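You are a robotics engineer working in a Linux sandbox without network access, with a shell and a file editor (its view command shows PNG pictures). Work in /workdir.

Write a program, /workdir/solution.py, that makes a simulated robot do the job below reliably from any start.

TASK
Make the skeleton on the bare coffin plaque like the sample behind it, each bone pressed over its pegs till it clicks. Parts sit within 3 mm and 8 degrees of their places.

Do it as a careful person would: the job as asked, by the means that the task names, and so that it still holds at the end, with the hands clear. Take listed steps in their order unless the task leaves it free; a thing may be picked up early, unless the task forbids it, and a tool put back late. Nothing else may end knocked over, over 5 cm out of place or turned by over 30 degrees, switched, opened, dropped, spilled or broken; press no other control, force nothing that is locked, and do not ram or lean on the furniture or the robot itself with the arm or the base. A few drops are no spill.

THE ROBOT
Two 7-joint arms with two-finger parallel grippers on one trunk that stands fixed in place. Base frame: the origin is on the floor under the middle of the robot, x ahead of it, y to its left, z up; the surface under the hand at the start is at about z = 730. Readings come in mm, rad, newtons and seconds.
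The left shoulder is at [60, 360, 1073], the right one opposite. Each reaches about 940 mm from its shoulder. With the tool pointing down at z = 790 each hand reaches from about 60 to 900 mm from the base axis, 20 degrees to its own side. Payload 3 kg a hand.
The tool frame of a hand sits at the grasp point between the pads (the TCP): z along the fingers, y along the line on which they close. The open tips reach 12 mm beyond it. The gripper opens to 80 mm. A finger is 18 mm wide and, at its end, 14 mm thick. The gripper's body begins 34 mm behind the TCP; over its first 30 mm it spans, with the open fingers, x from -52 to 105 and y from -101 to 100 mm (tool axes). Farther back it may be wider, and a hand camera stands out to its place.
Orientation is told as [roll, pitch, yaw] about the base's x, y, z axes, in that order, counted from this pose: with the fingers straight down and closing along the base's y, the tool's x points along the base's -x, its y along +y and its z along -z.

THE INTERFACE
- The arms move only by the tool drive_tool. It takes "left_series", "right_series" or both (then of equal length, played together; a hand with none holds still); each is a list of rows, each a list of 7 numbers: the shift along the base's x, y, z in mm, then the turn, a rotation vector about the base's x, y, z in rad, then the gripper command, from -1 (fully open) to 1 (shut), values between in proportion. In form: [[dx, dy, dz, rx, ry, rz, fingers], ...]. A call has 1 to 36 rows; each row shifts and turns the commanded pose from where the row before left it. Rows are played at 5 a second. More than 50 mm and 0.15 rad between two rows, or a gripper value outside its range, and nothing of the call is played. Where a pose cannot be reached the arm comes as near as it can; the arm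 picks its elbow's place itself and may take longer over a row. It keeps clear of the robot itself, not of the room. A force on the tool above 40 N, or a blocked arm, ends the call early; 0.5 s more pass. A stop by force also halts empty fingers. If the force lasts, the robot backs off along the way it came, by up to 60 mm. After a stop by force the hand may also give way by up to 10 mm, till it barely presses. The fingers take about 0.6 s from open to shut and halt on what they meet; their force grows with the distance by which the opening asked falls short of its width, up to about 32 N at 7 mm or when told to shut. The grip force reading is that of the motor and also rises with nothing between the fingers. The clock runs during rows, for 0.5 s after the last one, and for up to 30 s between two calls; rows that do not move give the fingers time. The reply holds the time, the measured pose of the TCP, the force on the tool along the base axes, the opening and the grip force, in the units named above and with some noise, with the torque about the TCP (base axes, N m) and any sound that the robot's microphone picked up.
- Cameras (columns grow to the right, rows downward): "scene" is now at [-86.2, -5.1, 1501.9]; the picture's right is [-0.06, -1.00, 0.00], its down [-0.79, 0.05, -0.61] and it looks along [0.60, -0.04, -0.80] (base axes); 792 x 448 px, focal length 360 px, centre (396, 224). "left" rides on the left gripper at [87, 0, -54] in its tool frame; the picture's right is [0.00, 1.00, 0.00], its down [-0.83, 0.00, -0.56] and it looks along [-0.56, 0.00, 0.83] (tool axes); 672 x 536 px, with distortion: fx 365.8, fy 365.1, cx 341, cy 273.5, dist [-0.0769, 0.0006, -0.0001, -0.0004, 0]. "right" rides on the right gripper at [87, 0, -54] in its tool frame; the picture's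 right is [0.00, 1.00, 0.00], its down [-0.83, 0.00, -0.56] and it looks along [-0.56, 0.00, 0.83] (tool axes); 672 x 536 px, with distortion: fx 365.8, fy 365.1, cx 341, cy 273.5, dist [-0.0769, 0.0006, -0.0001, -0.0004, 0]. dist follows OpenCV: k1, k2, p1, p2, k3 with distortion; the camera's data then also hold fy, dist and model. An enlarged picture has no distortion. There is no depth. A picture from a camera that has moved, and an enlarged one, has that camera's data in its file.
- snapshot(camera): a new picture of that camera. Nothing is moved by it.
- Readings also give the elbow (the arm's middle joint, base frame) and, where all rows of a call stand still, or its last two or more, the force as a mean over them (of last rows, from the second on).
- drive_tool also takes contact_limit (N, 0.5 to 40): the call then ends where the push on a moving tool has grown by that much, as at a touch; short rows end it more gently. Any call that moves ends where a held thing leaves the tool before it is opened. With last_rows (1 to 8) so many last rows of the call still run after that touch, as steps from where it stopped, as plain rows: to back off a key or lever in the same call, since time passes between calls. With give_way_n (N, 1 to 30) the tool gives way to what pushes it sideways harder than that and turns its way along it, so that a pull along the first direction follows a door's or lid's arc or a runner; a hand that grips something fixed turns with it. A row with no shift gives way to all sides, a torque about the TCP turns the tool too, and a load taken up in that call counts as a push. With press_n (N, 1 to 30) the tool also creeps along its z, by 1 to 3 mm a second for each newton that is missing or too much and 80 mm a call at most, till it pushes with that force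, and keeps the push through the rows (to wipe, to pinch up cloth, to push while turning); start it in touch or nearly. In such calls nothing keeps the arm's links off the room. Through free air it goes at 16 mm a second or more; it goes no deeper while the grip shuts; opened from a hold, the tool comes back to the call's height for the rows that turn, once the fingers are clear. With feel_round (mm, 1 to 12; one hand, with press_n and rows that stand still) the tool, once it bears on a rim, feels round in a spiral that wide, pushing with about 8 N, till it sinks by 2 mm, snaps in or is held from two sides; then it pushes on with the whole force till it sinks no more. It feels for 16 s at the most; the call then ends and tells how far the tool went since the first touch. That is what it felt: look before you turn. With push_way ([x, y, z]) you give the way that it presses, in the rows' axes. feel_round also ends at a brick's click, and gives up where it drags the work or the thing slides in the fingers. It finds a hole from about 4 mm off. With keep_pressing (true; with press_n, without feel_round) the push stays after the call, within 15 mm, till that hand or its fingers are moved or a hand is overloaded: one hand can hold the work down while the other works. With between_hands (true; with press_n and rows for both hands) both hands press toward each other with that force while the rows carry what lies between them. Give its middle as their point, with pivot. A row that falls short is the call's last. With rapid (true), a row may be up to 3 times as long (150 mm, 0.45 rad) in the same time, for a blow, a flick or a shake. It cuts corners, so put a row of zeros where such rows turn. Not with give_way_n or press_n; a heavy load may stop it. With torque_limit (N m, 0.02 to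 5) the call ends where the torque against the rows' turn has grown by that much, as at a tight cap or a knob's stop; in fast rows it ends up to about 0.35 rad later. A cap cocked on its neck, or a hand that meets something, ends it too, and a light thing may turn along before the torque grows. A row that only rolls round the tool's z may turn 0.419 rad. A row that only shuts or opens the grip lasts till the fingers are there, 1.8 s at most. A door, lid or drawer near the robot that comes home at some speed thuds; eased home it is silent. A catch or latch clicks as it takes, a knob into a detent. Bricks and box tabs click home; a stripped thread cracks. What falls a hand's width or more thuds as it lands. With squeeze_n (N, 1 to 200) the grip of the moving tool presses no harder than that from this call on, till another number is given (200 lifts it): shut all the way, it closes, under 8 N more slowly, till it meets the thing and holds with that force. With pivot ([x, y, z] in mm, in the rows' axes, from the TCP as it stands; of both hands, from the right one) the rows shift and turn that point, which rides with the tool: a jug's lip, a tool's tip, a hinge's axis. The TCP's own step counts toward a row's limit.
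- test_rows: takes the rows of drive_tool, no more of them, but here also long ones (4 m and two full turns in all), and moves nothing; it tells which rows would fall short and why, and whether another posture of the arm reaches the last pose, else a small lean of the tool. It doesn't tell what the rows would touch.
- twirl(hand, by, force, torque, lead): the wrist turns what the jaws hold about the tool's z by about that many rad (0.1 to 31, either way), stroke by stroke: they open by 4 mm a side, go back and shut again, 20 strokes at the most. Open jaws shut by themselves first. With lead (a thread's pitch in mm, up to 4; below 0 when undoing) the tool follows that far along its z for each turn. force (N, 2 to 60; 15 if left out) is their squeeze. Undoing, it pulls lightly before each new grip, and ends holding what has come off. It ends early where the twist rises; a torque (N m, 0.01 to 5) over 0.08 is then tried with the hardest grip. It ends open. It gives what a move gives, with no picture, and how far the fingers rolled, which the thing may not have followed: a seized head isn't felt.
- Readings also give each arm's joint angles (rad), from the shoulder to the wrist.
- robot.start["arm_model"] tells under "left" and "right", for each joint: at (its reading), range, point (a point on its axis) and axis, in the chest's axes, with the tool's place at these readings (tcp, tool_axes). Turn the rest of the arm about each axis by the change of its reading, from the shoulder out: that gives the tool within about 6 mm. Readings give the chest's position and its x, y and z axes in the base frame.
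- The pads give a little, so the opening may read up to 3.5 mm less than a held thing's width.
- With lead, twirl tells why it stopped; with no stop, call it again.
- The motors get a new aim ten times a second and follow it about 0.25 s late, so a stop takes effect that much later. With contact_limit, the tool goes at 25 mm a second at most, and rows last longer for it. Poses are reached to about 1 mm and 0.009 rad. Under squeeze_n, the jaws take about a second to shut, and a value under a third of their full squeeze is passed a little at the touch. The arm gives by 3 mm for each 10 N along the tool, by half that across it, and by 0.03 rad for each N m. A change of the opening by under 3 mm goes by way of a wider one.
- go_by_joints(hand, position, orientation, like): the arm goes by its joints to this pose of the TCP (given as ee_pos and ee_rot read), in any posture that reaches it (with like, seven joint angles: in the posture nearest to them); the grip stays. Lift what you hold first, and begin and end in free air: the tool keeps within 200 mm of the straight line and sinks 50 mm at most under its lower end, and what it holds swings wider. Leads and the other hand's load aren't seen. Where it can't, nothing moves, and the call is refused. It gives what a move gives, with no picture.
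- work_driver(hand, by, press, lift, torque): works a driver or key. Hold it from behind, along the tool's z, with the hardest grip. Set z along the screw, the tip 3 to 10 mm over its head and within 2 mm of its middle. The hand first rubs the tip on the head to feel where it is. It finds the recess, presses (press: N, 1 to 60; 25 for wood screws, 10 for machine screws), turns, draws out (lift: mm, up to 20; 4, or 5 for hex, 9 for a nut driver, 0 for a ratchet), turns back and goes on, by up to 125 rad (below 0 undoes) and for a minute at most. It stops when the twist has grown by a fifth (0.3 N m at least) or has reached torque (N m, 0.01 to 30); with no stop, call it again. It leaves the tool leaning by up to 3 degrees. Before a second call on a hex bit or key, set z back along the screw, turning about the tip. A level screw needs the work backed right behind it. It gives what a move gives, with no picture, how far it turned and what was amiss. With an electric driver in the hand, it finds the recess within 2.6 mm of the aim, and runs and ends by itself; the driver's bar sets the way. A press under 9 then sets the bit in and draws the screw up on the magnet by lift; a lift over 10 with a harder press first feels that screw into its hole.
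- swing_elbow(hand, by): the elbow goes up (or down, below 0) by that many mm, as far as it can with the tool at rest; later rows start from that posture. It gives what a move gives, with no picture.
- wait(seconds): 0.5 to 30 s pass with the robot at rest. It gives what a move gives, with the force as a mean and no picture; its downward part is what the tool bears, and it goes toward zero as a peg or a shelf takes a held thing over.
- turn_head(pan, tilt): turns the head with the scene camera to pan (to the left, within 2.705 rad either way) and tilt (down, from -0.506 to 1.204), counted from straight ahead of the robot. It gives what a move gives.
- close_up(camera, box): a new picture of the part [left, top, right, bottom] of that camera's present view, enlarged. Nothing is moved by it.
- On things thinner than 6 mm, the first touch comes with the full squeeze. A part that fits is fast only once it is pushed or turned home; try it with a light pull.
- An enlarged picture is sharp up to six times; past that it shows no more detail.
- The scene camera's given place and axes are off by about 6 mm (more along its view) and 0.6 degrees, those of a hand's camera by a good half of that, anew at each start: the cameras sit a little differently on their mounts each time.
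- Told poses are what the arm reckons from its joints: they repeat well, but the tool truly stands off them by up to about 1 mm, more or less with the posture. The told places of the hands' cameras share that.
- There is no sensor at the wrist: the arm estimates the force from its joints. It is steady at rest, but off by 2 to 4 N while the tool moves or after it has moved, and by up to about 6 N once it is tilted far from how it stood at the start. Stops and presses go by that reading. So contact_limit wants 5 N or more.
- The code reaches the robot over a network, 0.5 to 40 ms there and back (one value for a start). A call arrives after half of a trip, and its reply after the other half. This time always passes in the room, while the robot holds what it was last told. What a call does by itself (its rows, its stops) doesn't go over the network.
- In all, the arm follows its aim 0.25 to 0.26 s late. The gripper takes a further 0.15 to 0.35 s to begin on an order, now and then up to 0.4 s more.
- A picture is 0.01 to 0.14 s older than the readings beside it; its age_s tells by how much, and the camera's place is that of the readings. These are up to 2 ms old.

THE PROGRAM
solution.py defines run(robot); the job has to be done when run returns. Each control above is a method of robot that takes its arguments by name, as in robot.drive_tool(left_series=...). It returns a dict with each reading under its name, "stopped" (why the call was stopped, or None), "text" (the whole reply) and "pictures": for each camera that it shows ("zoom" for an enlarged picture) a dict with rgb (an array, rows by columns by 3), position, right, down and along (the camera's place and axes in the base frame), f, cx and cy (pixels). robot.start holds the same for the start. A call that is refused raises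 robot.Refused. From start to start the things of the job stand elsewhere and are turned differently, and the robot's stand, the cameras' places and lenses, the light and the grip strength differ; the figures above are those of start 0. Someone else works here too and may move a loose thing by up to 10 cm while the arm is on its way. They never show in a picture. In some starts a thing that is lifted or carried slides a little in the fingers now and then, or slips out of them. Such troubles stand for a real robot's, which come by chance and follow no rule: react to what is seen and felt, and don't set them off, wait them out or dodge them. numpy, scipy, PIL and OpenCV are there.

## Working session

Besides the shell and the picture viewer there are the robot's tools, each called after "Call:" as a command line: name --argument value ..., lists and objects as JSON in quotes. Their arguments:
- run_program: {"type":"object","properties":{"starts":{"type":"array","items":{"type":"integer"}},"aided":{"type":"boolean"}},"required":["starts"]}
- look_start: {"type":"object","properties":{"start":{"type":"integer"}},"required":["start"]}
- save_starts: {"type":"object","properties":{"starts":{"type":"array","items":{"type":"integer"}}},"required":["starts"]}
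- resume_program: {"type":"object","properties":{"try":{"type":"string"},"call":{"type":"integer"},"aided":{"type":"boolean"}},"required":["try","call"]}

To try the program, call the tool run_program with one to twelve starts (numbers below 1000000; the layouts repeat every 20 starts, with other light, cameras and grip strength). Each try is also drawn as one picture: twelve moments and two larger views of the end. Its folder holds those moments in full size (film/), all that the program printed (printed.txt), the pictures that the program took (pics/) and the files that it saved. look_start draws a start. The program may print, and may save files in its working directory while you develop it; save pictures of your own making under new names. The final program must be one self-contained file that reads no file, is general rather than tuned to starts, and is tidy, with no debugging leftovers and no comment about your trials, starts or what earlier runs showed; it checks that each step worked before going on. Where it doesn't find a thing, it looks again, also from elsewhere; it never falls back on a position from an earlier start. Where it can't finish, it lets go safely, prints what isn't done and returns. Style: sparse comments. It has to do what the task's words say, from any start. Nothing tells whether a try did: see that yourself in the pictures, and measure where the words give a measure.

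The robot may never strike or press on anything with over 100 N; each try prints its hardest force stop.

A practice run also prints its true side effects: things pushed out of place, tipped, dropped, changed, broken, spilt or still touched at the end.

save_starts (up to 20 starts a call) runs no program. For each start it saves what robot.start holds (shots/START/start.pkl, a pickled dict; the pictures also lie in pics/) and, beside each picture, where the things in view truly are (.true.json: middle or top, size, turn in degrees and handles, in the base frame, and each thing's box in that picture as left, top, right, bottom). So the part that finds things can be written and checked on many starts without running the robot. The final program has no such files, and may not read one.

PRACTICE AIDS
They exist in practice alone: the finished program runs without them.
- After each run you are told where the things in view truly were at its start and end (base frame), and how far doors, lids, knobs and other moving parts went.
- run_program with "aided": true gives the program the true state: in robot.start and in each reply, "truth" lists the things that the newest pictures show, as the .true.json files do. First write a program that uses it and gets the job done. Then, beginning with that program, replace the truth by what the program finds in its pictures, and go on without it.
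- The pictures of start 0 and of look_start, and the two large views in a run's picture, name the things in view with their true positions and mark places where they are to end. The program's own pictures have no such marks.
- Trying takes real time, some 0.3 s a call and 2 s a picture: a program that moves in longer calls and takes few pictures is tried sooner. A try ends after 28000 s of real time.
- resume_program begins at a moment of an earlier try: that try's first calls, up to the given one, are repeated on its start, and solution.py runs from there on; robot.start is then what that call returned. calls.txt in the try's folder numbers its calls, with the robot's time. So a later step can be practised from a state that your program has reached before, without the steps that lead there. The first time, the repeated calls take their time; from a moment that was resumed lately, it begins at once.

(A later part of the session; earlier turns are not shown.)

```bash
cd /workdir; cat runs/007_start0/log.txt; cat runs/007_start0/printed.txt; cat runs/007_start0/calls.txt | cut -c1-200; wc dev/p?.py dev/dbg.py
```

```text
   8.0       fit search_plaque plaque #0 0.57 844 [-1.58  2.98  2.45 -0.1   0.2  -0.24]
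  10.1 sample [295.    -1.27]
  12.8       fit search_plaque plaque #2 0.50 765 [-0.18  1.99  4.43  0.1  -0.38  0.42]
  15.6       fit search_plaque plaque #3 0.53 815 [-5.15 -1.19  4.78  0.45  0.15 -0.07]
  18.3       fit search_plaque plaque #4 0.47 755 [ 3.3   0.58  4.33  0.44 -0.22 -0.11]
  21.7       fit search_plaque plaque #5 0.50 841 [-3.03 -0.18  4.31  0.09 -0.13 -0.08]
  25.0       fit search_plaque plaque #6 0.52 777 [ 5.29 -1.21  4.03 -0.68  0.11  0.25]
  25.0 calib left [ 2.05 -0.32  5.28  0.17 -0.23 -0.24] [525.34 -63.87 745.96   0.     0.     0.26]
  31.2   scan left [444.19 185.76 745.96] True 5
  34.7   scan left [644.19 186.68 745.96] True 6
  38.9   scan left [543.36 366.22 745.96] True 6
  43.7   travel FAILED right [470.34 -81.   885.34  -1.49   4.85  34.18] [ 319.8  -479.3   979.6     0.     -0.06    0.11]
  43.7   travel FAILED right [449.67 -95.05 885.34  -1.49   4.85  34.18] [ 319.8  -479.3   979.6     0.     -0.06    0.11]
  43.7   travel FAILED right [ 428.99 -109.11  885.34   -1.49    4.85   34.18] [ 319.8  -479.3   979.6     0.     -0.06    0.11]
  43.7   travel FAILED right [516.4  -74.19 915.89   6.3   27.52 -25.28] [ 319.8  -479.3   979.6     0.     -0.06    0.11]
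  43.7   travel FAILED right [495.73 -88.24 915.89   6.3   27.52 -25.28] [ 319.8  -479.3   979.6     0.     -0.06    0.11]
  43.7   travel FAILED right [ 475.05 -102.29  915.89    6.3    27.52  -25.28] [ 319.8  -479.3   979.6     0.     -0.06    0.11]
  43.7   travel FAILED right [526.69 -42.7  923.2   -9.85  32.    33.24] [ 319.8  -479.3   979.6     0.     -0.06    0.11]
  43.7   travel FAILED right [506.02 -56.75 923.2   -9.85  32.    33.24] [ 319.8  -479.3   979.6     0.     -0.06    0.11]
  43.7   travel FAILED right [485.34 -70.8  923.2   -9.85  32.    33.24] [ 319.8  -479.3   979.6     0.     -0.06    0.11]
  43.7   travel FAILED right [485.75 -42.67 915.89 -27.82  18.   111.58] [ 319.8  -479.3   979.6     0.     -0.06    0.11]
  43.7   travel FAILED right [465.07 -56.72 915.89 -27.82  18.   111.58] [ 319.8  -479.3   979.6     0.     -0.06    0.11]
  43.7   travel FAILED right [444.4  -70.78 915.89 -27.82  18.   111.58] [ 319.8  -479.3   979.6     0.     -0.06    0.11]
  43.7   travel FAILED right [ 495.81  -63.89  917.49   28.82    3.59 -163.45] [ 319.8  -479.3   979.6     0.     -0.06    0.11]
  43.7   travel FAILED right [ 475.13  -77.94  917.49   28.82    3.59 -163.45] [ 319.8  -479.3   979.6     0.     -0.06    0.11]
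  43.7   travel FAILED right [ 454.46  -92.    917.49   28.82    3.59 -163.45] [ 319.8  -479.3   979.6     0.     -0.06    0.11]
  43.7   travel FAILED right [470.34 -81.   885.34  -1.49   4.85  34.18] [ 319.8  -479.3   979.6     0.     -0.06    0.11]
  43.7   travel FAILED right [449.67 -95.05 885.34  -1.49   4.85  34.18] [ 319.8  -479.3   979.6     0.     -0.06    0.11]
  43.7   travel FAILED right [ 428.99 -109.11  885.34   -1.49    4.85   34.18] [ 319.8  -479.3   979.6     0.     -0.06    0.11]
  43.7   travel FAILED right [516.4  -74.19 915.89   6.3   27.52 -25.28] [ 319.8  -479.3   979.6     0.     -0.06    0.11]
  43.7   travel FAILED right [495.73 -88.24 915.89   6.3   27.52 -25.28] [ 319.8  -479.3   979.6     0.     -0.06    0.11]
  43.7   travel FAILED right [ 475.05 -102.29  915.89    6.3    27.52  -25.28] [ 319.8  -479.3   979.6     0.     -0.06    0.11]
  43.7   travel FAILED right [526.69 -42.7  923.2   -9.85  32.    33.24] [ 319.8  -479.3   979.6     0.     -0.06    0.11]
  43.7   travel FAILED right [506.02 -56.75 923.2   -9.85  32.    33.24] [ 319.8  -479.3   979.6     0.     -0.06    0.11]
  43.7   travel FAILED right [485.34 -70.8  923.2   -9.85  32.    33.24] [ 319.8  -479.3   979.6     0.     -0.06    0.11]
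  43.7   travel FAILED right [485.75 -42.67 915.89 -27.82  18.   111.58] [ 319.8  -479.3   979.6     0.     -0.06    0.11]
  43.7   travel FAILED right [465.07 -56.72 915.89 -27.82  18.   111.58] [ 319.8  -479.3   979.6     0.     -0.06    0.11]
  43.7   travel FAILED right [444.4  -70.78 915.89 -27.82  18.   111.58] [ 319.8  -479.3   979.6     0.     -0.06    0.11]
  43.7   travel FAILED right [ 495.81  -63.89  917.49   28.82    3.59 -163.45] [ 319.8  -479.3   979.6     0.     -0.06    0.11]
  43.7   travel FAILED right [ 475.13  -77.94  917.49   28.82    3.59 -163.45] [ 319.8  -479.3   979.6     0.     -0.06    0.11]
  43.7   travel FAILED right [ 454.46  -92.    917.49   28.82    3.59 -163.45] [ 319.8  -479.3   979.6     0.     -0.06    0.11]
  43.7   travel FAILED right [470.34 -81.   885.34  -1.49   4.85  34.18] [ 319.8  -479.3   979.6     0.     -0.06    0.11]
  43.7   travel FAILED right [449.67 -95.05 885.34  -1.49   4.85  34.18] [ 319.8  -479.3   979.6     0.     -0.06    0.11]
  43.7   travel FAILED right [ 428.99 -109.11  885.34   -1.49    4.85   34.18] [ 319.8  -479.3   979.6     0.     -0.06    0.11]
  43.7   travel FAILED right [516.4  -74.19 915.89   6.3   27.52 -25.28] [ 319.8  -479.3   979.6     0.     -0.06    0.11]
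  43.7   travel FAILED right [495.73 -88.24 915.89   6.3   27.52 -25.28] [ 319.8  -479.3   979.6     0.     -0.06    0.11]
  43.7   travel FAILED right [ 475.05 -102.29  915.89    6.3    27.52  -25.28] [ 319.8  -479.3   979.6     0.     -0.06    0.11]
  43.7   travel FAILED right [526.69 -42.7  923.2   -9.85  32.    33.24] [ 319.8  -479.3   979.6     0.     -0.06    0.11]
  43.7   travel FAILED right [506.02 -56.75 923.2   -9.85  32.    33.24] [ 319.8  -479.3   979.6     0.     -0.06    0.11]
  43.7   travel FAILED right [485.34 -70.8  923.2   -9.85  32.    33.24] [ 319.8  -479.3   979.6     0.     -0.06    0.11]
  43.7   travel FAILED right [485.75 -42.67 915.89 -27.82  18.   111.58] [ 319.8  -479.3   979.6     0.     -0.06    0.11]
  43.7   travel FAILED right [465.07 -56.72 915.89 -27.82  18.   111.58] [ 319.8  -479.3   979.6     0.     -0.06    0.11]
  43.7   travel FAILED right [444.4  -70.78 915.89 -27.82  18.   111.58] [ 319.8  -479.3   979.6     0.     -0.06    0.11]
  43.7   travel FAILED right [ 495.81  -63.89  917.49   28.82    3.59 -163.45] [ 319.8  -479.3   979.6     0.     -0.06    0.11]
  43.7   travel FAILED right [ 475.13  -77.94  917.49   28.82    3.59 -163.45] [ 319.8  -479.3   979.6     0.     -0.06    0.11]
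  43.7   travel FAILED right [ 454.46  -92.    917.49   28.82    3.59 -163.45] [ 319.8  -479.3   979.6     0.     -0.06    0.11]
  43.7 END real 72 s
Stopped: the right camera could not be calibrated
Not done: rib cage, skull, hip bone, right thigh bone, right foot bone, right shin bone, right upper arm bone, right forearm bone, left thigh bone, left foot bone, left shin bone, left upper arm bone, left forearm bone
1 3.0 s drive_tool
2 5.1 s drive_tool
3 8.0 s drive_tool
4 8.0 s close_up
5 10.1 s drive_tool
6 10.1 s close_up
7 10.5 s test_rows
8 12.8 s drive_tool
9 12.8 s close_up
10 13.0 s test_rows
11 15.6 s drive_tool
12 15.6 s close_up
13 15.8 s test_rows
14 18.3 s drive_tool
15 18.3 s close_up
16 18.6 s test_rows
17 21.7 s drive_tool
18 21.7 s close_up
19 21.9 s test_rows
20 25.0 s drive_tool
21 25.0 s close_up
22 25.3 s test_rows
23 31.2 s drive_tool
24 31.2 s close_up
25 32.8 s test_rows
26 34.7 s drive_tool
27 34.7 s close_up
28 36.2 s test_rows
29 38.9 s drive_tool
30 38.9 s close_up
31 40.9 s test_rows
32 43.7 s drive_tool
  385  2368 18775 dev/p1.py
  204  1274 10652 dev/p2.py
  484  2841 25166 dev/p3.py
   56   173  3251 dev/dbg.py
 1129  6656 57844 total
```

```bash
cd /workdir; cat dev/p1.py
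```

```text
"""Builds the skeleton on the coffin plaque, guided by the two hand cameras.

Lengths are in mm. A bone's frame lies on its underside midway between its holes, the plaque's in
the middle of its face; x points to the head. The hand's frame sits at the TCP, with z up the hand,
y along the closing line and the camera on the -x side.
"""
from collections import namedtuple
from itertools import product

import cv2
import numpy as np
from scipy.ndimage import gaussian_filter1d, map_coordinates, maximum_filter
from scipy.optimize import least_squares
from scipy.spatial.transform import Rotation

DEG = np.pi / 180
TABLE = 730.0
BOARD, PLATE, PEG, THICK = 9.0, 8.0, 8.0, 11.0
HOLE_RADIUS, PEG_TOP_RADIUS = 2.85, 1.8
BORDER = [(-157.5, 50.2), (83.7, 77.5), (157.2, 38.5)]
BORDER_WIDTH = 2.3
SAMPLE_RISE = 60 * DEG
TIP_GAP = 2.0
CARRY = 32.0
HOVER = 60.0


# ---------------------------------------------------------------- geometry

def frame(position=(0, 0, 0), yaw=0.0, pitch=0.0, roll=0.0):
    pose = np.eye(4)
    pose[:3, :3] = Rotation.from_euler('xyz', [roll, pitch, yaw]).as_matrix()
    pose[:3, 3] = position
    return pose


def twist(six):
    pose = np.eye(4)
    pose[:3, :3] = Rotation.from_rotvec(six[3:]).as_matrix()
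    pose[:3, 3] = six[:3]
    return pose


def untwist(pose):
    return np.r_[pose[:3, 3], Rotation.from_matrix(pose[:3, :3]).as_rotvec()]


def inverse(pose):
    return np.linalg.inv(pose)


def apply(pose, points):
    return np.asarray(points, float) @ pose[:3, :3].T + pose[:3, 3]


def shifted(pose, x=0.0, y=0.0, z=0.0):
    moved = pose.copy()
    moved[..., :3, 3] += (x, y, z)
    return moved


def heading(pose):
    return np.arctan2(pose[1, 0], pose[0, 0])


def tilt(pose):
    return np.arccos(np.clip(pose[2, 2], -1, 1))


def apart(a, b):
    return np.linalg.norm(a[:2, 3] - b[:2, 3])


def unit(vector):
    return vector / (np.linalg.norm(vector, axis=-1, keepdims=True) + 1e-12)


def dot(a, b):
    return (a * b).sum(-1)


def wrap(angle):
    return (angle + np.pi) % (2 * np.pi) - np.pi


def at_height(points, z):
    points = np.asarray(points, float)
    return np.concatenate([points[..., :2], np.full(points.shape[:-1] + (1,), float(z))], -1)


def lattice(*axes):
    return np.stack(np.meshgrid(*axes, indexing='ij'), -1).astype(float)


def circle(count):
    turn = np.arange(count) * 2 * np.pi / count
    return np.c_[np.cos(turn), np.sin(turn)]


def disc(radius):
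    return cv2.getStructuringElement(cv2.MORPH_ELLIPSE, (2 * int(radius) + 1,) * 2)


# ---------------------------------------------------------------- the kit

class Kind:
    """A kind of bone. Shapes are given for y >= 0 and mirrored. A grip is (x, turn in degrees,
    width); those in seat_grips leave room for the fingers on the plaque."""
    SCALE, HALF = 10, 450

    def __init__(self, name, hole, body, marks=(), eye=0.0, seat_grips=(), other_grips=(), reversible=False):
        self.name, self.reversible = name, reversible
        self.holes = np.array([hole, np.negative(hole)], float)
        self.spot = eye or HOLE_RADIUS
        self.seat_grips, self.grips = list(seat_grips), list(seat_grips) + list(other_grips)
        self.mask = (cv2.GaussianBlur(self.draw(body).astype(np.float32), (0, 0), 5) > .5).astype(np.uint8)
        self.rim, self.rim_normals = self.trace(self.mask, 10)
        spots = [('oval', x, y, self.spot, self.spot) for x, y in self.holes]
        self.marks, outward = self.trace(self.draw(spots + list(marks)), 7)
        self.mark_normals = -outward

    def draw(self, shapes):
        image = np.zeros((2 * self.HALF + 1,) * 2, np.uint8)
        for shape, *size in shapes:
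            if shape == 'bar':
                points = [(size[0], 0), (size[0], size[2]), (size[1], size[2]), (size[1], 0)]
            elif shape == 'oval':
                points = circle(90) * size[2:] + size[:2]
            else:
                points = size[1:] if shape == 'line' else size
            pixels = np.round((np.array(points)[:, ::-1] * self.SCALE + self.HALF) * 16).astype(np.int32)
            if shape == 'line':
                cv2.polylines(image, [pixels], False, 1, round(size[0] * self.SCALE), shift=4)
            else:
                cv2.fillPoly(image, [pixels], 1, shift=4)
        return image | image[:, ::-1]

    def trace(self, mask, step):
        contours = cv2.findContours(mask, cv2.RETR_EXTERNAL, cv2.CHAIN_APPROX_NONE)[0]
        cells = np.vstack([c[::step, 0, ::-1] for c in contours])
        slopes = np.gradient(cv2.GaussianBlur(mask.astype(np.float32), (0, 0), 3))
        normals = -np.stack([s[cells[:, 0], cells[:, 1]] for s in slopes], 1)
        normals /= np.linalg.norm(normals, axis=1, keepdims=True) + 1e-9
        return at_height((cells - self.HALF) / self.SCALE, 0), at_height(normals, 0)

    def hides(self, eye, points):
        """Which points this bone covers, seen from eye; all in the bone's frame."""
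        hidden = np.zeros(len(points), bool)
        for z in (2.0, THICK / 2, THICK - 1):
            share = (z - points[:, 2:]) / (eye[2] - points[:, 2:])
            cells = (points + share * (eye - points))[:, :2] * self.SCALE + self.HALF
            cells = np.clip(np.round(cells).astype(int), 0, 2 * self.HALF)
            hidden |= (share[:, 0] > 0) & (self.mask[cells[:, 0], cells[:, 1]] > 0)
        return hidden

    def edges(self, eye):
        """Points, normals (bright to dark) and colour channel of the edges seen from eye."""
        facing = ((eye - self.rim) * self.rim_normals).sum(1) > 0
        rim = self.rim + np.where(facing, 0.3, THICK - 0.4)[:, None] * [0, 0, 1]
        seen = ~self.hides(eye, rim + 0.3 * self.rim_normals)
        return [(rim[seen], self.rim_normals[seen], 'tone'), (at_height(self.marks, THICK), self.mark_normals, 'tone')]


def limb(name, hole, half_width, knob, marks=()):
    x, y, radius = knob
    body = [('bar', -x, x, half_width), ('oval', x, y, radius, radius), ('oval', -x, y, radius, radius)]
    return Kind(name, (hole, 0), body, marks, seat_grips=[(0, 0, 2 * half_width)],
                other_grips=[(0, 90, 2 * (x + radius))], reversible=True)


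SKULL = Kind('skull', (0, 9), [('oval', 3, 0, 18, 21), ('bar', -26.8, -10, 11.9)],
             [('poly', (-6.5, 0), (-13, 3), (-13, 0)), ('line', .9, (-21, 0), (-21, 9.6)),
              ('line', .9, (-17.4, 2), (-24.6, 2)), ('line', .9, (-17.4, 6), (-24.6, 6))],
             eye=6.6, seat_grips=[(3, 0, 42), (3, 18, 41.5), (3, -18, 41.5)], other_grips=[(-3, 90, 47.8)])
RIBS = Kind('rib cage', (19, 0),
            [('poly', (27, 0), (27, 6), (23.7, 9), (24.8, 20), (17.6, 27), (-1.8, 28), (-19.7, 20),
              (-17.3, 7), (-26.9, 7), (-26.9, 0))],
            [('line', 2.8, (16, 5), (15.5, 13), (12, 22)), ('line', 2.8, (8, 5), (7.5, 14), (4, 24)),
             ('line', 2.8, (0, 5), (-.5, 14), (-4, 23)), ('line', 2.8, (-8, 5), (-8.5, 12), (-12, 19))],
            seat_grips=[(1, 0, 56)], other_grips=[(0, 90, 54)])
HIP = Kind('hip bone', (0, 13), [('oval', 2, 12, 11.8, 13.9), ('oval', -4, 0, 10, 16)], [('oval', -6, 0, 3.6, 2.7)],
           eye=5.4, seat_grips=[(2, 0, 51.8)], other_grips=[(0, 90, 27.5)])
UPPER_ARM = limb('upper arm bone', 14.6, 5.2, (15.6, 3.5, 5.8))
THIGH = limb('thigh bone', 24.2, 6.1, (25, 4.1, 6.8))
SHIN = limb('shin bone', 18.8, 6.5, (19.7, 3.6, 6.1), [('oval', 0, 0, 11.1, 1.45)])
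FOREARM = Kind('forearm bone', (16, 0),
               [('bar', -17, 17, 6.1), ('oval', 17, 3.4, 5.8, 5.8), ('oval', -17, 3.4, 5.8, 5.8),
                ('oval', -29.5, 0, 12.2, 11)],
               [('oval', 0, 0, 9.1, 1.45), ('line', 1.2, (-28.7, 0), (-40, 0)), ('line', 1.2, (-28.7, 5), (-38, 5.7))],
               seat_grips=[(0, 0, 12.2)], other_grips=[(-9.5, 90, 64.5)])
FOOT = Kind('foot bone', (5.5, 0), [('poly', (11.9, 0), (11.9, 7), (1.5, 7), (-10.5, 12), (-18.6, 11), (-18.6, 0))],
            [('line', 1.2, (-12.9, 2.1), (-17, 2.3)), ('line', 1.2, (-12.9, 6.2), (-17, 6.6))],
            seat_grips=[(8.5, 0, 14)], other_grips=[(-3.4, 90, 30.5)])
KINDS = [SKULL, RIBS, HIP, UPPER_ARM, THIGH, SHIN, FOREARM, FOOT]


class Seat:
    def __init__(self, kind, x, y=0.0):
        self.kind, self.pose = kind, frame((x, y, 0))
        self.name = ('left ' if y > 0 else 'right ' if y < 0 else '') + kind.name


# In the order of work: wide bones before their neighbours, and feet before shins, for the fingers' sake.
SEATS = [Seat(RIBS, 71.7), Seat(SKULL, 129.7), Seat(HIP, 27.7)] + [
    Seat(kind, x, side * y) for side in (-1, 1) for kind, x, y in
    [(THIGH, -22.5, 19), (FOOT, -124.4, 19), (SHIN, -83.4, 19), (UPPER_ARM, 72.6, 56), (FOREARM, 24.5, 56)]]
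CORNERS = at_height(BORDER + [(x, -y) for x, y in BORDER[::-1]], 0)


class Plaque:
    """The plaque's edges: its orange border, the bare pegs' tops and the bones on the filled seats."""

    def __init__(self, filled=(), covered=None):
        self.filled, self.covered = list(filled), covered

    def edges(self, eye):
        points, normals = [], []
        for a, b in zip(CORNERS, np.roll(CORNERS, 1, 0)):
            along, length = unit(b - a), np.linalg.norm(b - a)
            for normal in np.cross(along, [[0, 0, 1], [0, 0, -1]]):
                line = a + np.arange(4, length - 3, 3)[:, None] * along + normal * BORDER_WIDTH / 2
                points.append(line)
                normals.append(np.tile(normal, (len(line), 1)))
        groups = [(np.vstack(points), np.vstack(normals), 'orange')]
        ring = at_height(circle(12), 0)
        for seat in SEATS:
            place = seat.pose[:3, 3]
            if seat in self.filled:
                groups += [(p[::3] + place, n[::3], c) for p, n, c in seat.kind.edges(eye - place)]
            elif seat is not self.covered:
                tops = at_height(seat.kind.holes, PEG) + place
                groups += [(top + ring * PEG_TOP_RADIUS, ring, 'tone') for top in tops]
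        return groups


# ---------------------------------------------------------------- seeing

class Picture:
    """An undistorted picture of a hand camera, with the hand's pose and opening."""

    def __init__(self, data, arm):
        self.rgb = cv2.GaussianBlur(data['rgb'].astype(np.float32), (0, 0), 0.7)
        self.f, self.centre = data['f'], np.array([data['cx'], data['cy']])
        self.told = np.eye(4)
        self.told[:3, :3] = Rotation.from_matrix(np.c_[data['right'], data['down'], data['along']]).as_matrix()
        self.told[:3, 3] = data['position']
        self.camera = self.told @ arm.mount
        self.hand, self.gap = arm.pose, arm.gap
        red, blue = self.rgb[..., 0], self.rgb[..., 2]
        self.channels = {'tone': 2 * np.log(red + 12) - np.log(blue + 12),
                         'orange': 1.5 * (red - blue) / (red + blue + 40)}

    @property
    def eye(self):
        return self.camera[:3, 3]

    def project(self, points):
        local = apply(inverse(self.camera), points)
        return local[..., :2] / np.maximum(local[..., 2:], 1e-3) * self.f + self.centre

    def shows(self, points):
        """Which points are inside the picture and not behind a finger."""
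        pixels = self.project(points)
        seen = ((pixels > 4) & (pixels < np.array(self.rgb.shape[1::-1]) - 5)).all(-1)
        for side, (low, high, inner, outer) in product((1, -1), [(-12.5, 9, -.3, 15), (9, 45, 4, 27)]):
            box = lattice([-10.5, 10.5], side * (self.gap / 2 + np.array([inner, outer])), [low, high]).reshape(-1, 3)
            hull = cv2.convexHull(self.project(apply(self.hand, box)).astype(np.float32))[:, 0]
            behind = np.ones(seen.shape, bool)
            for a, step in zip(hull, np.roll(hull, -1, 0) - hull):
                behind &= step[0] * (pixels[..., 1] - a[1]) > step[1] * (pixels[..., 0] - a[0])
            seen &= ~behind
        return seen

    def warp(self, image, points):
        return cv2.remap(image, np.clip(self.project(points), -9, 9999).astype(np.float32), None,
                         cv2.INTER_LINEAR, borderMode=cv2.BORDER_REPLICATE)

    def find_edges(self, model, pose, reach):
        """For each visible edge point of the model: how the six pose changes move it along its
        normal, how far off the picture shows it, how clear that edge is, and the size of a pixel."""
        eye = apply(inverse(pose), self.eye)
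        groups = model.edges(eye)
        points, normals = (np.vstack([g[i] for g in groups]) for i in (0, 1))
        channel = np.concatenate([[g[2]] * len(g[0]) for g in groups])
        seen = self.shows(apply(pose, points))
        points, normals, channel = points[seen], normals[seen], channel[seen]
        sight = points - eye
        pixel = np.linalg.norm(sight, axis=1) / self.f
        step = np.maximum(reach, 2.5 * pixel) / 15
        offsets = np.arange(-17, 18) * step[:, None]
        pixels = self.project(apply(pose, points[:, None] + offsets[..., None] * normals[:, None]))
        profile = np.zeros(offsets.shape)
        for name, image in self.channels.items():
            chosen = pixels[channel == name]
            profile[channel == name] = map_coordinates(image, [chosen[..., 1], chosen[..., 0]], order=1, mode='nearest')
        fall = -gaussian_filter1d(profile, 1.2, order=1, mode='nearest')
        peaks = (fall[:, 2:-2] > fall[:, 1:-3]) & (fall[:, 2:-2] >= fall[:, 3:-1])
        best = (fall[:, 2:-2] * peaks * (1 - .5 * np.abs(np.linspace(-1, 1, 31)))).argmax(1) + 2
        before, top, after = (fall[np.arange(len(fall)), best + i] for i in (-1, 0, 1))
        off = (best - 17 + np.clip((after - before) / (2 * (2 * top - before - after) + 1e-9), -.5, .5)) * step
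        clarity = np.clip(top * np.maximum(pixel / step, 3) / 0.05 - 0.3, 0, 1) * peaks.any(1)
        pull = normals - ((normals * sight).sum(1) / sight[:, 2])[:, None] * [0, 0, 1]
        return np.c_[pull, np.cross(points, pull)], off, clarity, pixel


class Fit:
    """A model's pose fitted to pictures. spread is the trust in the guess, in mm and degrees, in
    the model's frame; score is the share of its visible edges that the pictures bear out."""

    def __init__(self, pictures, model, guess, spread, reach=3.0):
        prior = np.diag(1 / (np.array(spread) * [1, 1, 1, DEG, DEG, DEG]) ** 2)
        self.pose, self.score, self.count = guess, 0.0, 0
        for search in (reach, reach, reach / 2, 1.2, 0.8, 0.8):
            slopes, off, clarity, pixel = map(np.concatenate, zip(*[
                picture.find_edges(model, self.pose, search) for picture in pictures]))
            self.count = len(off)
            if self.count < 25:
                self.score = 0.0
                return
            noise = np.hypot(0.12, 0.35 * pixel)
            drift, change = untwist(inverse(guess) @ self.pose), np.zeros(6)
            for tolerance in np.geomspace(search / 1.5, search / 5, 5):
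                miss = (off - slopes @ change) / np.maximum(tolerance, noise)
                weight = clarity / (1 + miss ** 2) ** 2 / noise ** 2 / 4
                information = slopes.T @ (slopes * weight[:, None]) + prior
                change = np.linalg.solve(information, slopes.T @ (weight * off) - prior @ drift)
            self.pose = self.pose @ twist(change)
            self.score = np.mean(clarity * (np.abs(off - slopes @ change) < 2.4 * noise))


def match_border(picture, plane, half, turns):
    """The best match of the plaque's border within half (x, y) of a plane's origin: score and pose."""
    xs, ys = (np.arange(-h - 180, h + 181, 3.0) for h in half)
    points = apply(plane, at_height(lattice(xs, ys), 0))
    lines = cv2.morphologyEx(picture.channels['orange'], cv2.MORPH_TOPHAT, disc(7))
    lines = cv2.dilate(np.clip(lines / 0.4 - 0.3, 0, 1), disc(1))
    flat = cv2.GaussianBlur(picture.warp(lines, points) * picture.shows(points), (0, 0), 1.2)
    best = (-1.0, plane)
    for turn in turns:
        template = np.zeros((121, 121), np.float32)
        corners = apply(frame(yaw=turn), CORNERS)[:, 1::-1] / 3 + 60
        cv2.polylines(template, [np.round(corners).astype(np.int32)], True, 1.0)
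        _, score, _, (j, i) = cv2.minMaxLoc(cv2.matchTemplate(flat, template / template.sum(), cv2.TM_CCORR))
        if score > best[0]:
            best = (score, plane @ frame((xs[i + 60], ys[j + 60], 0), turn))
    return best


def detect_bones(picture, kinds, middle, half, level):
    """Bones lying at about this level within half of middle, as (kind, fit), the surest first.
    Each dark spot is tried as a hole of each kind, at every turn."""
    axis = np.arange(-half - 50, half + 50, 0.5)
    points = at_height(lattice(axis + middle[0], axis + middle[1]), level + THICK)
    tone, seen = picture.warp(picture.channels['tone'], points), picture.shows(points)
    slopes = np.stack(np.gradient(cv2.GaussianBlur(tone, (0, 0), 1.4)), -1)
    slopes *= (seen / (np.linalg.norm(slopes, axis=-1) + 0.015))[..., None]
    radius = np.linalg.norm(lattice(*[np.arange(-9, 9.5, 0.5)] * 2), axis=-1)
    turns = circle(90)
    spins = np.stack([turns, turns[:, ::-1] * [-1, 1]], 1)
    guesses = []
    for kind in kinds:
        core, ring = radius < kind.spot - 0.3, np.abs(radius - kind.spot - 1.2) < 0.8
        darkness = cv2.filter2D(tone, -1, ring / ring.sum() - core / core.sum()) * seen
        spots = np.argwhere((darkness == maximum_filter(darkness, 11)) & (darkness > 0.15))
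        spots = spots[((spots > 100) & (spots < len(axis) - 100)).all(1)]
        spots = spots[np.argsort(-darkness[spots[:, 0], spots[:, 1]])[:70]]
        outline = np.vstack([kind.rim[::2], kind.marks[::3]])[:, :2]
        normals = np.vstack([kind.rim_normals[::2], kind.mark_normals[::3]])[:, :2] @ spins
        for hole in kind.holes:
            offsets = np.round((outline - hole) @ spins * 2).astype(int)
            for spot in spots:
                cells = np.clip(offsets + spot, 0, len(axis) - 1)
                agreement = -(slopes[cells[..., 0], cells[..., 1]] * normals).sum(-1).mean(1)
                best = agreement.argmax()
                if agreement[best] > 0.33:
                    place = points[spot[0], spot[1], :2] - hole @ spins[best]
                    guesses.append((agreement[best], kind, frame((*place, level), best * 4 * DEG)))
    found = []
    for _, kind, guess in sorted(guesses, key=lambda g: -g[0])[:60]:
        if all(apart(guess, fit.pose) > 20 or (fit.score < 0.8 and other is not kind) for other, fit in found):
            fit = Fit([picture], kind, guess, (5, 5, 6, 2, 2, 5), 2.0)
            if fit.score > 0.55 and fit.count > 0.6 * (len(kind.rim) + len(kind.marks)):
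                found.append((kind, fit))
    found.sort(key=lambda item: -item[1].score)
    return [item for i, item in enumerate(found) if all(apart(item[1].pose, f.pose) > 20 for _, f in found[:i])]
```

```bash
cd /workdir; cat dev/p2.py; cat dev/dbg.py; cat dev/build.sh
```

```text
# ---------------------------------------------------------------- the room

def hand_points(gap):
    """Points on the hand that could touch something; the body's are given some room."""
    fingers = [lattice(np.linspace(-9, 9, 5), side * (gap / 2 + np.array([0, 5, 10, 15])), [-12]) for side in (1, -1)]
    fingers += [lattice([-9, 9], side * (gap / 2 + np.array([0, 7, 15])), [-6, 0, 8]) for side in (1, -1)]
    body = [lattice([-36, 0, 36], np.linspace(-108, 108, 13), [32]),
            lattice([-38, 38], np.linspace(-108, 108, 7), [65, 100]),
            lattice([54], [-25, 0, 25], [48, 90]),
            lattice([-118, -97, -76], [-20, 0, 20], [48, 90])]
    wrist = [at_height(circle(12) * radius, z) for radius, z in ((90, 115), (90, 160), (70, 210), (65, 270))]
    return np.vstack([part.reshape(-1, 3) for part in fingers + body + wrist])


class Ground:
    """A height map of the work place, 1 mm a cell. Until it is surveyed, all of it counts as high."""
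    ORIGIN, SIZE = np.array([0, -900]), (1400, 1800)

    def __init__(self):
        self.level = TABLE + BOARD
        self.fixed = np.full(self.SIZE, self.level + 110, np.float32)
        self.mat = np.zeros(self.SIZE, np.uint8)
        self.heights = self.fixed
        self.sample = None

    def cells(self, points):
        cells = np.clip(np.round(points[..., :2] - self.ORIGIN).astype(int), 0, np.array(self.SIZE) - 1)
        return cells[..., 0], cells[..., 1]

    def paint(self, image, points, value):
        cv2.fillPoly(image, [np.stack(self.cells(points)[::-1], 1).astype(np.int32)], float(value))

    def add_sample(self, place):
        """place: on the mat under the middle of the leaning sample."""
        self.sample = place
        for x in range(-112, 92, 2):
            height = np.clip((x + 105) * np.tan(SAMPLE_RISE), 40, 300)
            self.paint(self.fixed, apply(place, [(x, -95, 0), (x, 95, 0), (95, 95, 0), (95, -95, 0)]), self.level + height)

    def survey(self, pictures, plaque, bones):
        """Finds the mat, and bounds the things around it: a point is free if in some picture
        nothing but plain mat or table lies behind it."""
        step = 5
        grid = lattice(*[np.arange(0, n, step) + o + step // 2 for n, o in zip(self.SIZE, self.ORIGIN)])
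        rises = np.arange(0, 160, 10)
        free = np.zeros((len(rises),) + grid.shape[:2], bool)
        mat = np.zeros(grid.shape[:2], bool)
        beside = apply(plaque, at_height(lattice(np.arange(-150, 151, 10), [-130, -110, 110, 130]), -PLATE))
        for picture in pictures:
            logs = np.log(cv2.GaussianBlur(picture.rgb, (0, 0), 1.2) + 12)
            blueness = logs[..., 2] - logs[..., 0]
            known = picture.shows(beside)
            blue = np.median(picture.warp(blueness, beside)[known]) if known.any() else 0.2
            rough = np.hypot(*np.gradient(logs, axis=(0, 1))).max(-1) > 0.02
            _, labels, stats, _ = cv2.connectedComponentsWithStats((~rough & (blueness > blue - 0.65)).astype(np.uint8))
            plain = (labels > 0) & (stats[labels, cv2.CC_STAT_AREA] > 4000)
            points = at_height(grid, self.level)
            mat |= (picture.warp(np.float32(plain & (blueness > blue - 0.13)), points) > 0.5) & picture.shows(points)
            for i, rise in enumerate(rises):
                points = at_height(grid, self.level + rise)
                free[i] |= (picture.warp(np.float32(plain), points) > 0.9) & picture.shows(points)
        top = np.where(free, -BOARD, rises[:, None, None] + 10).max(0)
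        top[top > rises[-1]] = 300
        self.fixed = np.kron(self.level + top, np.ones((step, step))).astype(np.float32)
        for bone in bones:
            around = apply(bone.pose, at_height(circle(24) * 62, 0))
            self.paint(self.fixed, around, self.level - BOARD)
        mat = cv2.morphologyEx(mat.astype(np.uint8), cv2.MORPH_OPEN, disc(3)) > 0
        mat &= np.linalg.norm(grid - plaque[:2, 3], axis=-1) < 600
        middle, size, turn = cv2.minAreaRect(np.vstack([grid[mat], beside.reshape(-1, 3)[:, :2]]).astype(np.float32))
        self.paint(self.mat, cv2.boxPoints((middle, size, turn)), 1)
        self.paint(self.fixed, cv2.boxPoints((middle, np.add(size, 24), turn)), self.level)
        self.add_sample(self.sample)

    def furnish(self, plaque, filled, bones):
        self.heights = self.fixed.copy()
        face = plaque[2, 3]
        self.paint(self.heights, apply(plaque, CORNERS * [1.03, 1.07, 1]), face)
        for seat in SEATS:
            if seat in filled:
                self.paint(self.heights, apply(plaque @ seat.pose, seat.kind.rim), face + THICK)
            else:
                for hole in seat.kind.holes:
                    self.paint(self.heights, apply(plaque @ seat.pose, at_height(hole + circle(8) * 3, 0)), face + PEG)
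        for bone in bones:
            rim = apply(bone.pose, bone.kind.rim + 2 * bone.kind.rim_normals)
            self.paint(self.heights, rim, rim[:, 2].max() + THICK)

    def overlap(self, poses, points):
        """How deep the lowest of the hand's points lies in the map, for each pose."""
        world = points @ np.swapaxes(poses[..., :3, :3], -1, -2) + poses[..., None, :3, 3]
        return np.maximum((self.heights[self.cells(world)] - world[..., 2]).max(-1), 0)

    def free_spots(self):
        flat = (self.mat > 0) & (self.heights < self.level + 1)
        room = cv2.distanceTransform(flat.astype(np.uint8), cv2.DIST_L2, 5)
        return np.argwhere(room[::30, ::30] > 50) * 30 + self.ORIGIN


# ---------------------------------------------------------------- the arms

NEVER = 1000.0


def interpolate(a, b, stride, extra_turns=0):
    """The poses after a, up to b, one for each row."""
    start, end = (Rotation.from_matrix(p[:3, :3]).as_euler('xyz') for p in (a, b))
    turn = wrap(end - start) + [0, 0, 2 * np.pi * extra_turns]
    shift = b[:3, 3] - a[:3, 3]
    count = int(max(np.linalg.norm(shift) / stride, np.linalg.norm(turn) / 0.125)) + 1
    return [frame(a[:3, 3] + t * shift, *(start + t * turn)[::-1]) for t in np.arange(1, count + 1) / count]


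class Arm:
    def __init__(self, robot, name):
        self.robot, self.name = robot, name
        self.side = 1 if name == 'left' else -1
        self.shoulder = np.add(robot.start['chest position'], robot.start['arm_model'][name]['point'][0])
        self.rest = frame((self.shoulder[0] + 260, self.shoulder[1] + 120 * self.side, TABLE + 250))
        self.mount = np.eye(4)
        self.opening = 80.0
        self.snapped = False
        self.read(robot.start)

    def read(self, reply):
        self.pose = frame(reply[self.name + '_ee_pos'], *reply[self.name + '_ee_rot'][::-1])
        self.gap = reply[self.name + '_finger_gap']
        self.force = np.array(reply[self.name + '_force'])
        self.snapped |= any(line.startswith('heard') and ('snap' in line or 'click' in line)
                            for line in reply['text'].split('\n'))

    def posture(self, poses):
        """For an elbow-up arm: a cost that grows toward its limits, and the last joint's angle."""
        along = -poses[..., :3, 2]
        flange = poses[..., :3, 3] - 207 * along - self.shoulder
        forearm = flange
        for _ in range(6):
            offset = unit(forearm - dot(forearm, along)[..., None] * along)
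            wrist = flange - 88 * offset
            span, outward = np.linalg.norm(wrist, axis=-1), unit(wrist * [1, 1, 0])
            fold = np.arccos(np.clip((span ** 2 + 392.8 ** 2 - 326.6 ** 2) / (2 * 392.8 * span), -1, 1))
            slope = (np.arcsin(wrist[..., 2] / span) - fold - 0.21)[..., None]
            forearm = np.cos(slope) * outward + np.sin(slope) * [0, 0, 1]
        bend = np.arccos(np.clip(dot(forearm, along), -1, 1))
        roll = np.arccos(np.clip(dot(np.cross(offset, along), np.cross([0, 0, 1], outward)), -1, 1))
        last = wrap(self.side * np.arctan2(-dot(offset, poses[..., :3, 1]), dot(offset, poses[..., :3, 0])) + 0.79)
        cost = sum(np.maximum(excess, 0) ** 2 for excess in (
            (span - 675) / 20, (340 - span) / 40, (0.45 - bend) / 0.15, (roll - 1.0) / 0.25, (np.abs(last) - 2.3) / 0.15))
        return cost + NEVER * ((span > 715) | (span < 250) | (np.abs(last) > 2.68) | (roll > 1.9)), last

    def rows(self, path, start):
        grip = float(np.clip(1 - self.opening / 40, -1, 1))
        return [(b[:3, 3] - a[:3, 3]).tolist() + Rotation.from_matrix(b[:3, :3] @ a[:3, :3].T).as_rotvec().tolist()
                + [grip] for a, b in zip([start] + path, path)]

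    def can_follow(self, path):
        rows = self.rows(path[::-(len(path) // 36 + 1)][::-1], self.pose)
        try:
            return 'fall short' not in self.robot.test_rows(**{self.name + '_series': rows})['text']
        except self.robot.Refused:
            return False

    def follow(self, path, still=1, **options):
        """Drives through the poses; tells whether the arm got through without a stop."""
        rows = self.rows(path + [path[-1]] * still, self.pose)
        for i in range(0, len(rows), 36):
            reply = self.robot.drive_tool(**{self.name + '_series': rows[i:i + 36]}, **options)
            self.read(reply)
            if reply['stopped']:
                return False
        return True

    def move(self, goal, stride=30, still=1, **options):
        return self.follow(interpolate(self.pose, goal, stride), still, **options)

    def rise(self, by):
        return self.move(shifted(self.pose, z=by), 15)

    def set_fingers(self, opening):
        self.opening = min(opening, 80)
        self.follow([self.pose], 3)

    def picture(self, zoom=1.0, row=268):
        half_width, half_height = 336 / zoom, 268 / zoom
        row = np.clip(row, half_height, 536 - half_height)
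        box = [round(v) for v in (336 - half_width, row - half_height, 336 + half_width, row + half_height)]
        return Picture(self.robot.close_up(camera=self.name, box=box)['pictures']['zoom'], self)

    def bearing(self, point):
        return np.arctan2(point[1] - self.shoulder[1], point[0] - self.shoulder[0])


def viewpoint(target, distance, yaw, lean):
    """The hand's pose whose camera looks at target from this distance."""
    return frame(target, yaw, lean) @ frame(np.array([-0.562, 0, 0.827]) * distance + [87, 0, -54])


def hold_pose(grip, flip, lean):
    """The hand's pose in a bone's frame, with the lowest corner of the fingers just off the ground."""
    x, turn, _ = grip
    rise = 12 * np.cos(lean) + 9 * abs(np.sin(lean)) + TIP_GAP
    return frame((x, 0, 0), turn * DEG + flip * np.pi) @ frame((4 * np.sin(lean), 0, rise), pitch=lean)


# ======== debug hooks
import time as _t, pickle as _pk, traceback as _tb
np.set_printoptions(precision=2,suppress=True,linewidth=220)
_log=open('log.txt','w'); _S=dict(t=0,truth=[],n=0); _pics=[]
def _p(*a): print('%6.1f'%_S['t'],*a,file=_log,flush=True)
def _P6(T): x=untwist(T); x[3:]/=DEG; return x
def _wrap(cls,name,after):
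    f=getattr(cls,name)
    def g(*a,**k):
        r=f(*a,**k); after(r,*a,**k); return r
    setattr(cls,name,g)
def _read(r,self,reply):
    _S['t']=reply['time']; _S['q']=reply[self.name+'_joint angles']
    if reply.get('truth'): _S['truth']=reply['truth']
    h=[l for l in reply['text'].split('\n') if l.startswith('heard')]
    if reply['stopped'] or h: _p('   !!',self.name,reply['stopped'],h,self.pose[:3,3],self.force,self.gap)
_wrap(Arm,'read',_read)
def _pic(r,self,*a,**k):
    _pics.append(dict(told=r.told,mount=self.mount,hand=r.hand,gap=r.gap,f=r.f,centre=r.centre,t=_S['t'])); r.n=len(_pics)-1; _S['n']=r.n
_wrap(Arm,'picture',_pic)
_fi=Fit.__init__
def _fit(self,pictures,model,guess,spread,reach=3.0):
    _fi(self,pictures,model,guess,spread,reach); _S['fit']=self
    import inspect
    who=inspect.stack()[1].function
    if who in('detect_bones','note_bones','<listcomp>'): return
    _pics[pictures[0].n].setdefault('fits',[]).append((who,getattr(model,'name',None) or ([SEATS.index(s) for s in model.filled],model.covered and SEATS.index(model.covered)),guess,self.pose,self.score))
    _p('      fit',who,getattr(model,'name','plaque'),'#%d'%pictures[0].n,'%.2f'%self.score,self.count,_P6(inverse(guess)@self.pose))
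Fit.__init__=_fit
_wrap(Job,'calibrate',lambda r,s,arm:_p('calib',arm.name,_P6(arm.mount),_P6(s.plaque)))
_wrap(Job,'find_sample',lambda r,s,arm:_p('sample',s.ground.sample[:2,3]-s.plaque[:2,3]))
def _sv(r,s,f):
    _p('bones',[(b.kind.name[:4],np.round(b.pose[:3,3]).tolist()) for b in s.bones])
    s.ground.furnish(s.plaque,s.filled,s.bones); cv2.imwrite('ground.png',np.clip((s.ground.heights-720)*1.4,0,255).astype(np.uint8)[::-2,::-2])
_wrap(Job,'survey',_sv)
_wrap(Job,'plans',lambda r,s,b,seat,*a:_p('PLAN',seat.name,_P6(b.pose)[[0,1,2,5]],'%.1f'%r[0].cost,r[0].key,'seat' if r[0].to_seat else _P6(r[0].goal)[[0,1,5]]))
_wrap(Job,'travel',lambda r,s,arm,g:r or _p('  travel FAILED',arm.name,_P6(g),_P6(arm.pose)))
_wrap(Arm,'can_follow',lambda r,s,p:r or _p('  cannot follow',s.name,_P6(p[-1])))
for _n in ('sight','rehearse','view_held','track_plaque','sits'): _wrap(Job,_n,lambda r,*a,_n=_n,**k:r or _p('  ',_n,'FALSE'))
_wrap(Job,'pick',lambda r,s,plan,b:_p('  pick',r,'gap',plan.arm.gap,'of',plan.width,_S['q']))
_wrap(Job,'abort',lambda r,*a:_p('  ABORT'))
_wrap(Job,'scan',lambda r,s,arm,t,*a,**k:_p('  scan',arm.name,t,r is not None,len(s.bones)))
_wrap(Job,'press_on',lambda r,s,plan,seat:_p('  PRESSED',seat.name,r,plan.arm.snapped,_S['q']))
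def _aim(r,s,plan,seat): _S['goal']=r
_wrap(Job,'aim',_aim)
def _mv(r,s,goal,stride=30,*a,**k):
    if stride<=2 and _S.get('goal') is not None: _p('     at',s.pose[:3,3]-_S['goal'][:3,3],_P6(inverse(_S['goal'])@s.pose)[3:],'F',s.force)
_wrap(Arm,'move',_mv)
_run=run
def run(robot):
    t=_t.time()
    try: _run(robot)
    finally:
        _pk.dump(_pics,open('pics.pkl','wb')); _p('END real %.0f s'%(_t.time()-t))
cd /workdir
if [ "$1" = final ]; then cat dev/p1.py dev/p2.py dev/p3.py > solution.py; else cat dev/p1.py dev/p2.py dev/p3.py dev/dbg.py $1 > solution.py; fi
cat dev/p1.py dev/p2.py dev/p3.py > dev/sol.py; python3 -c "import ast;ast.parse(open('solution.py').read())"
```

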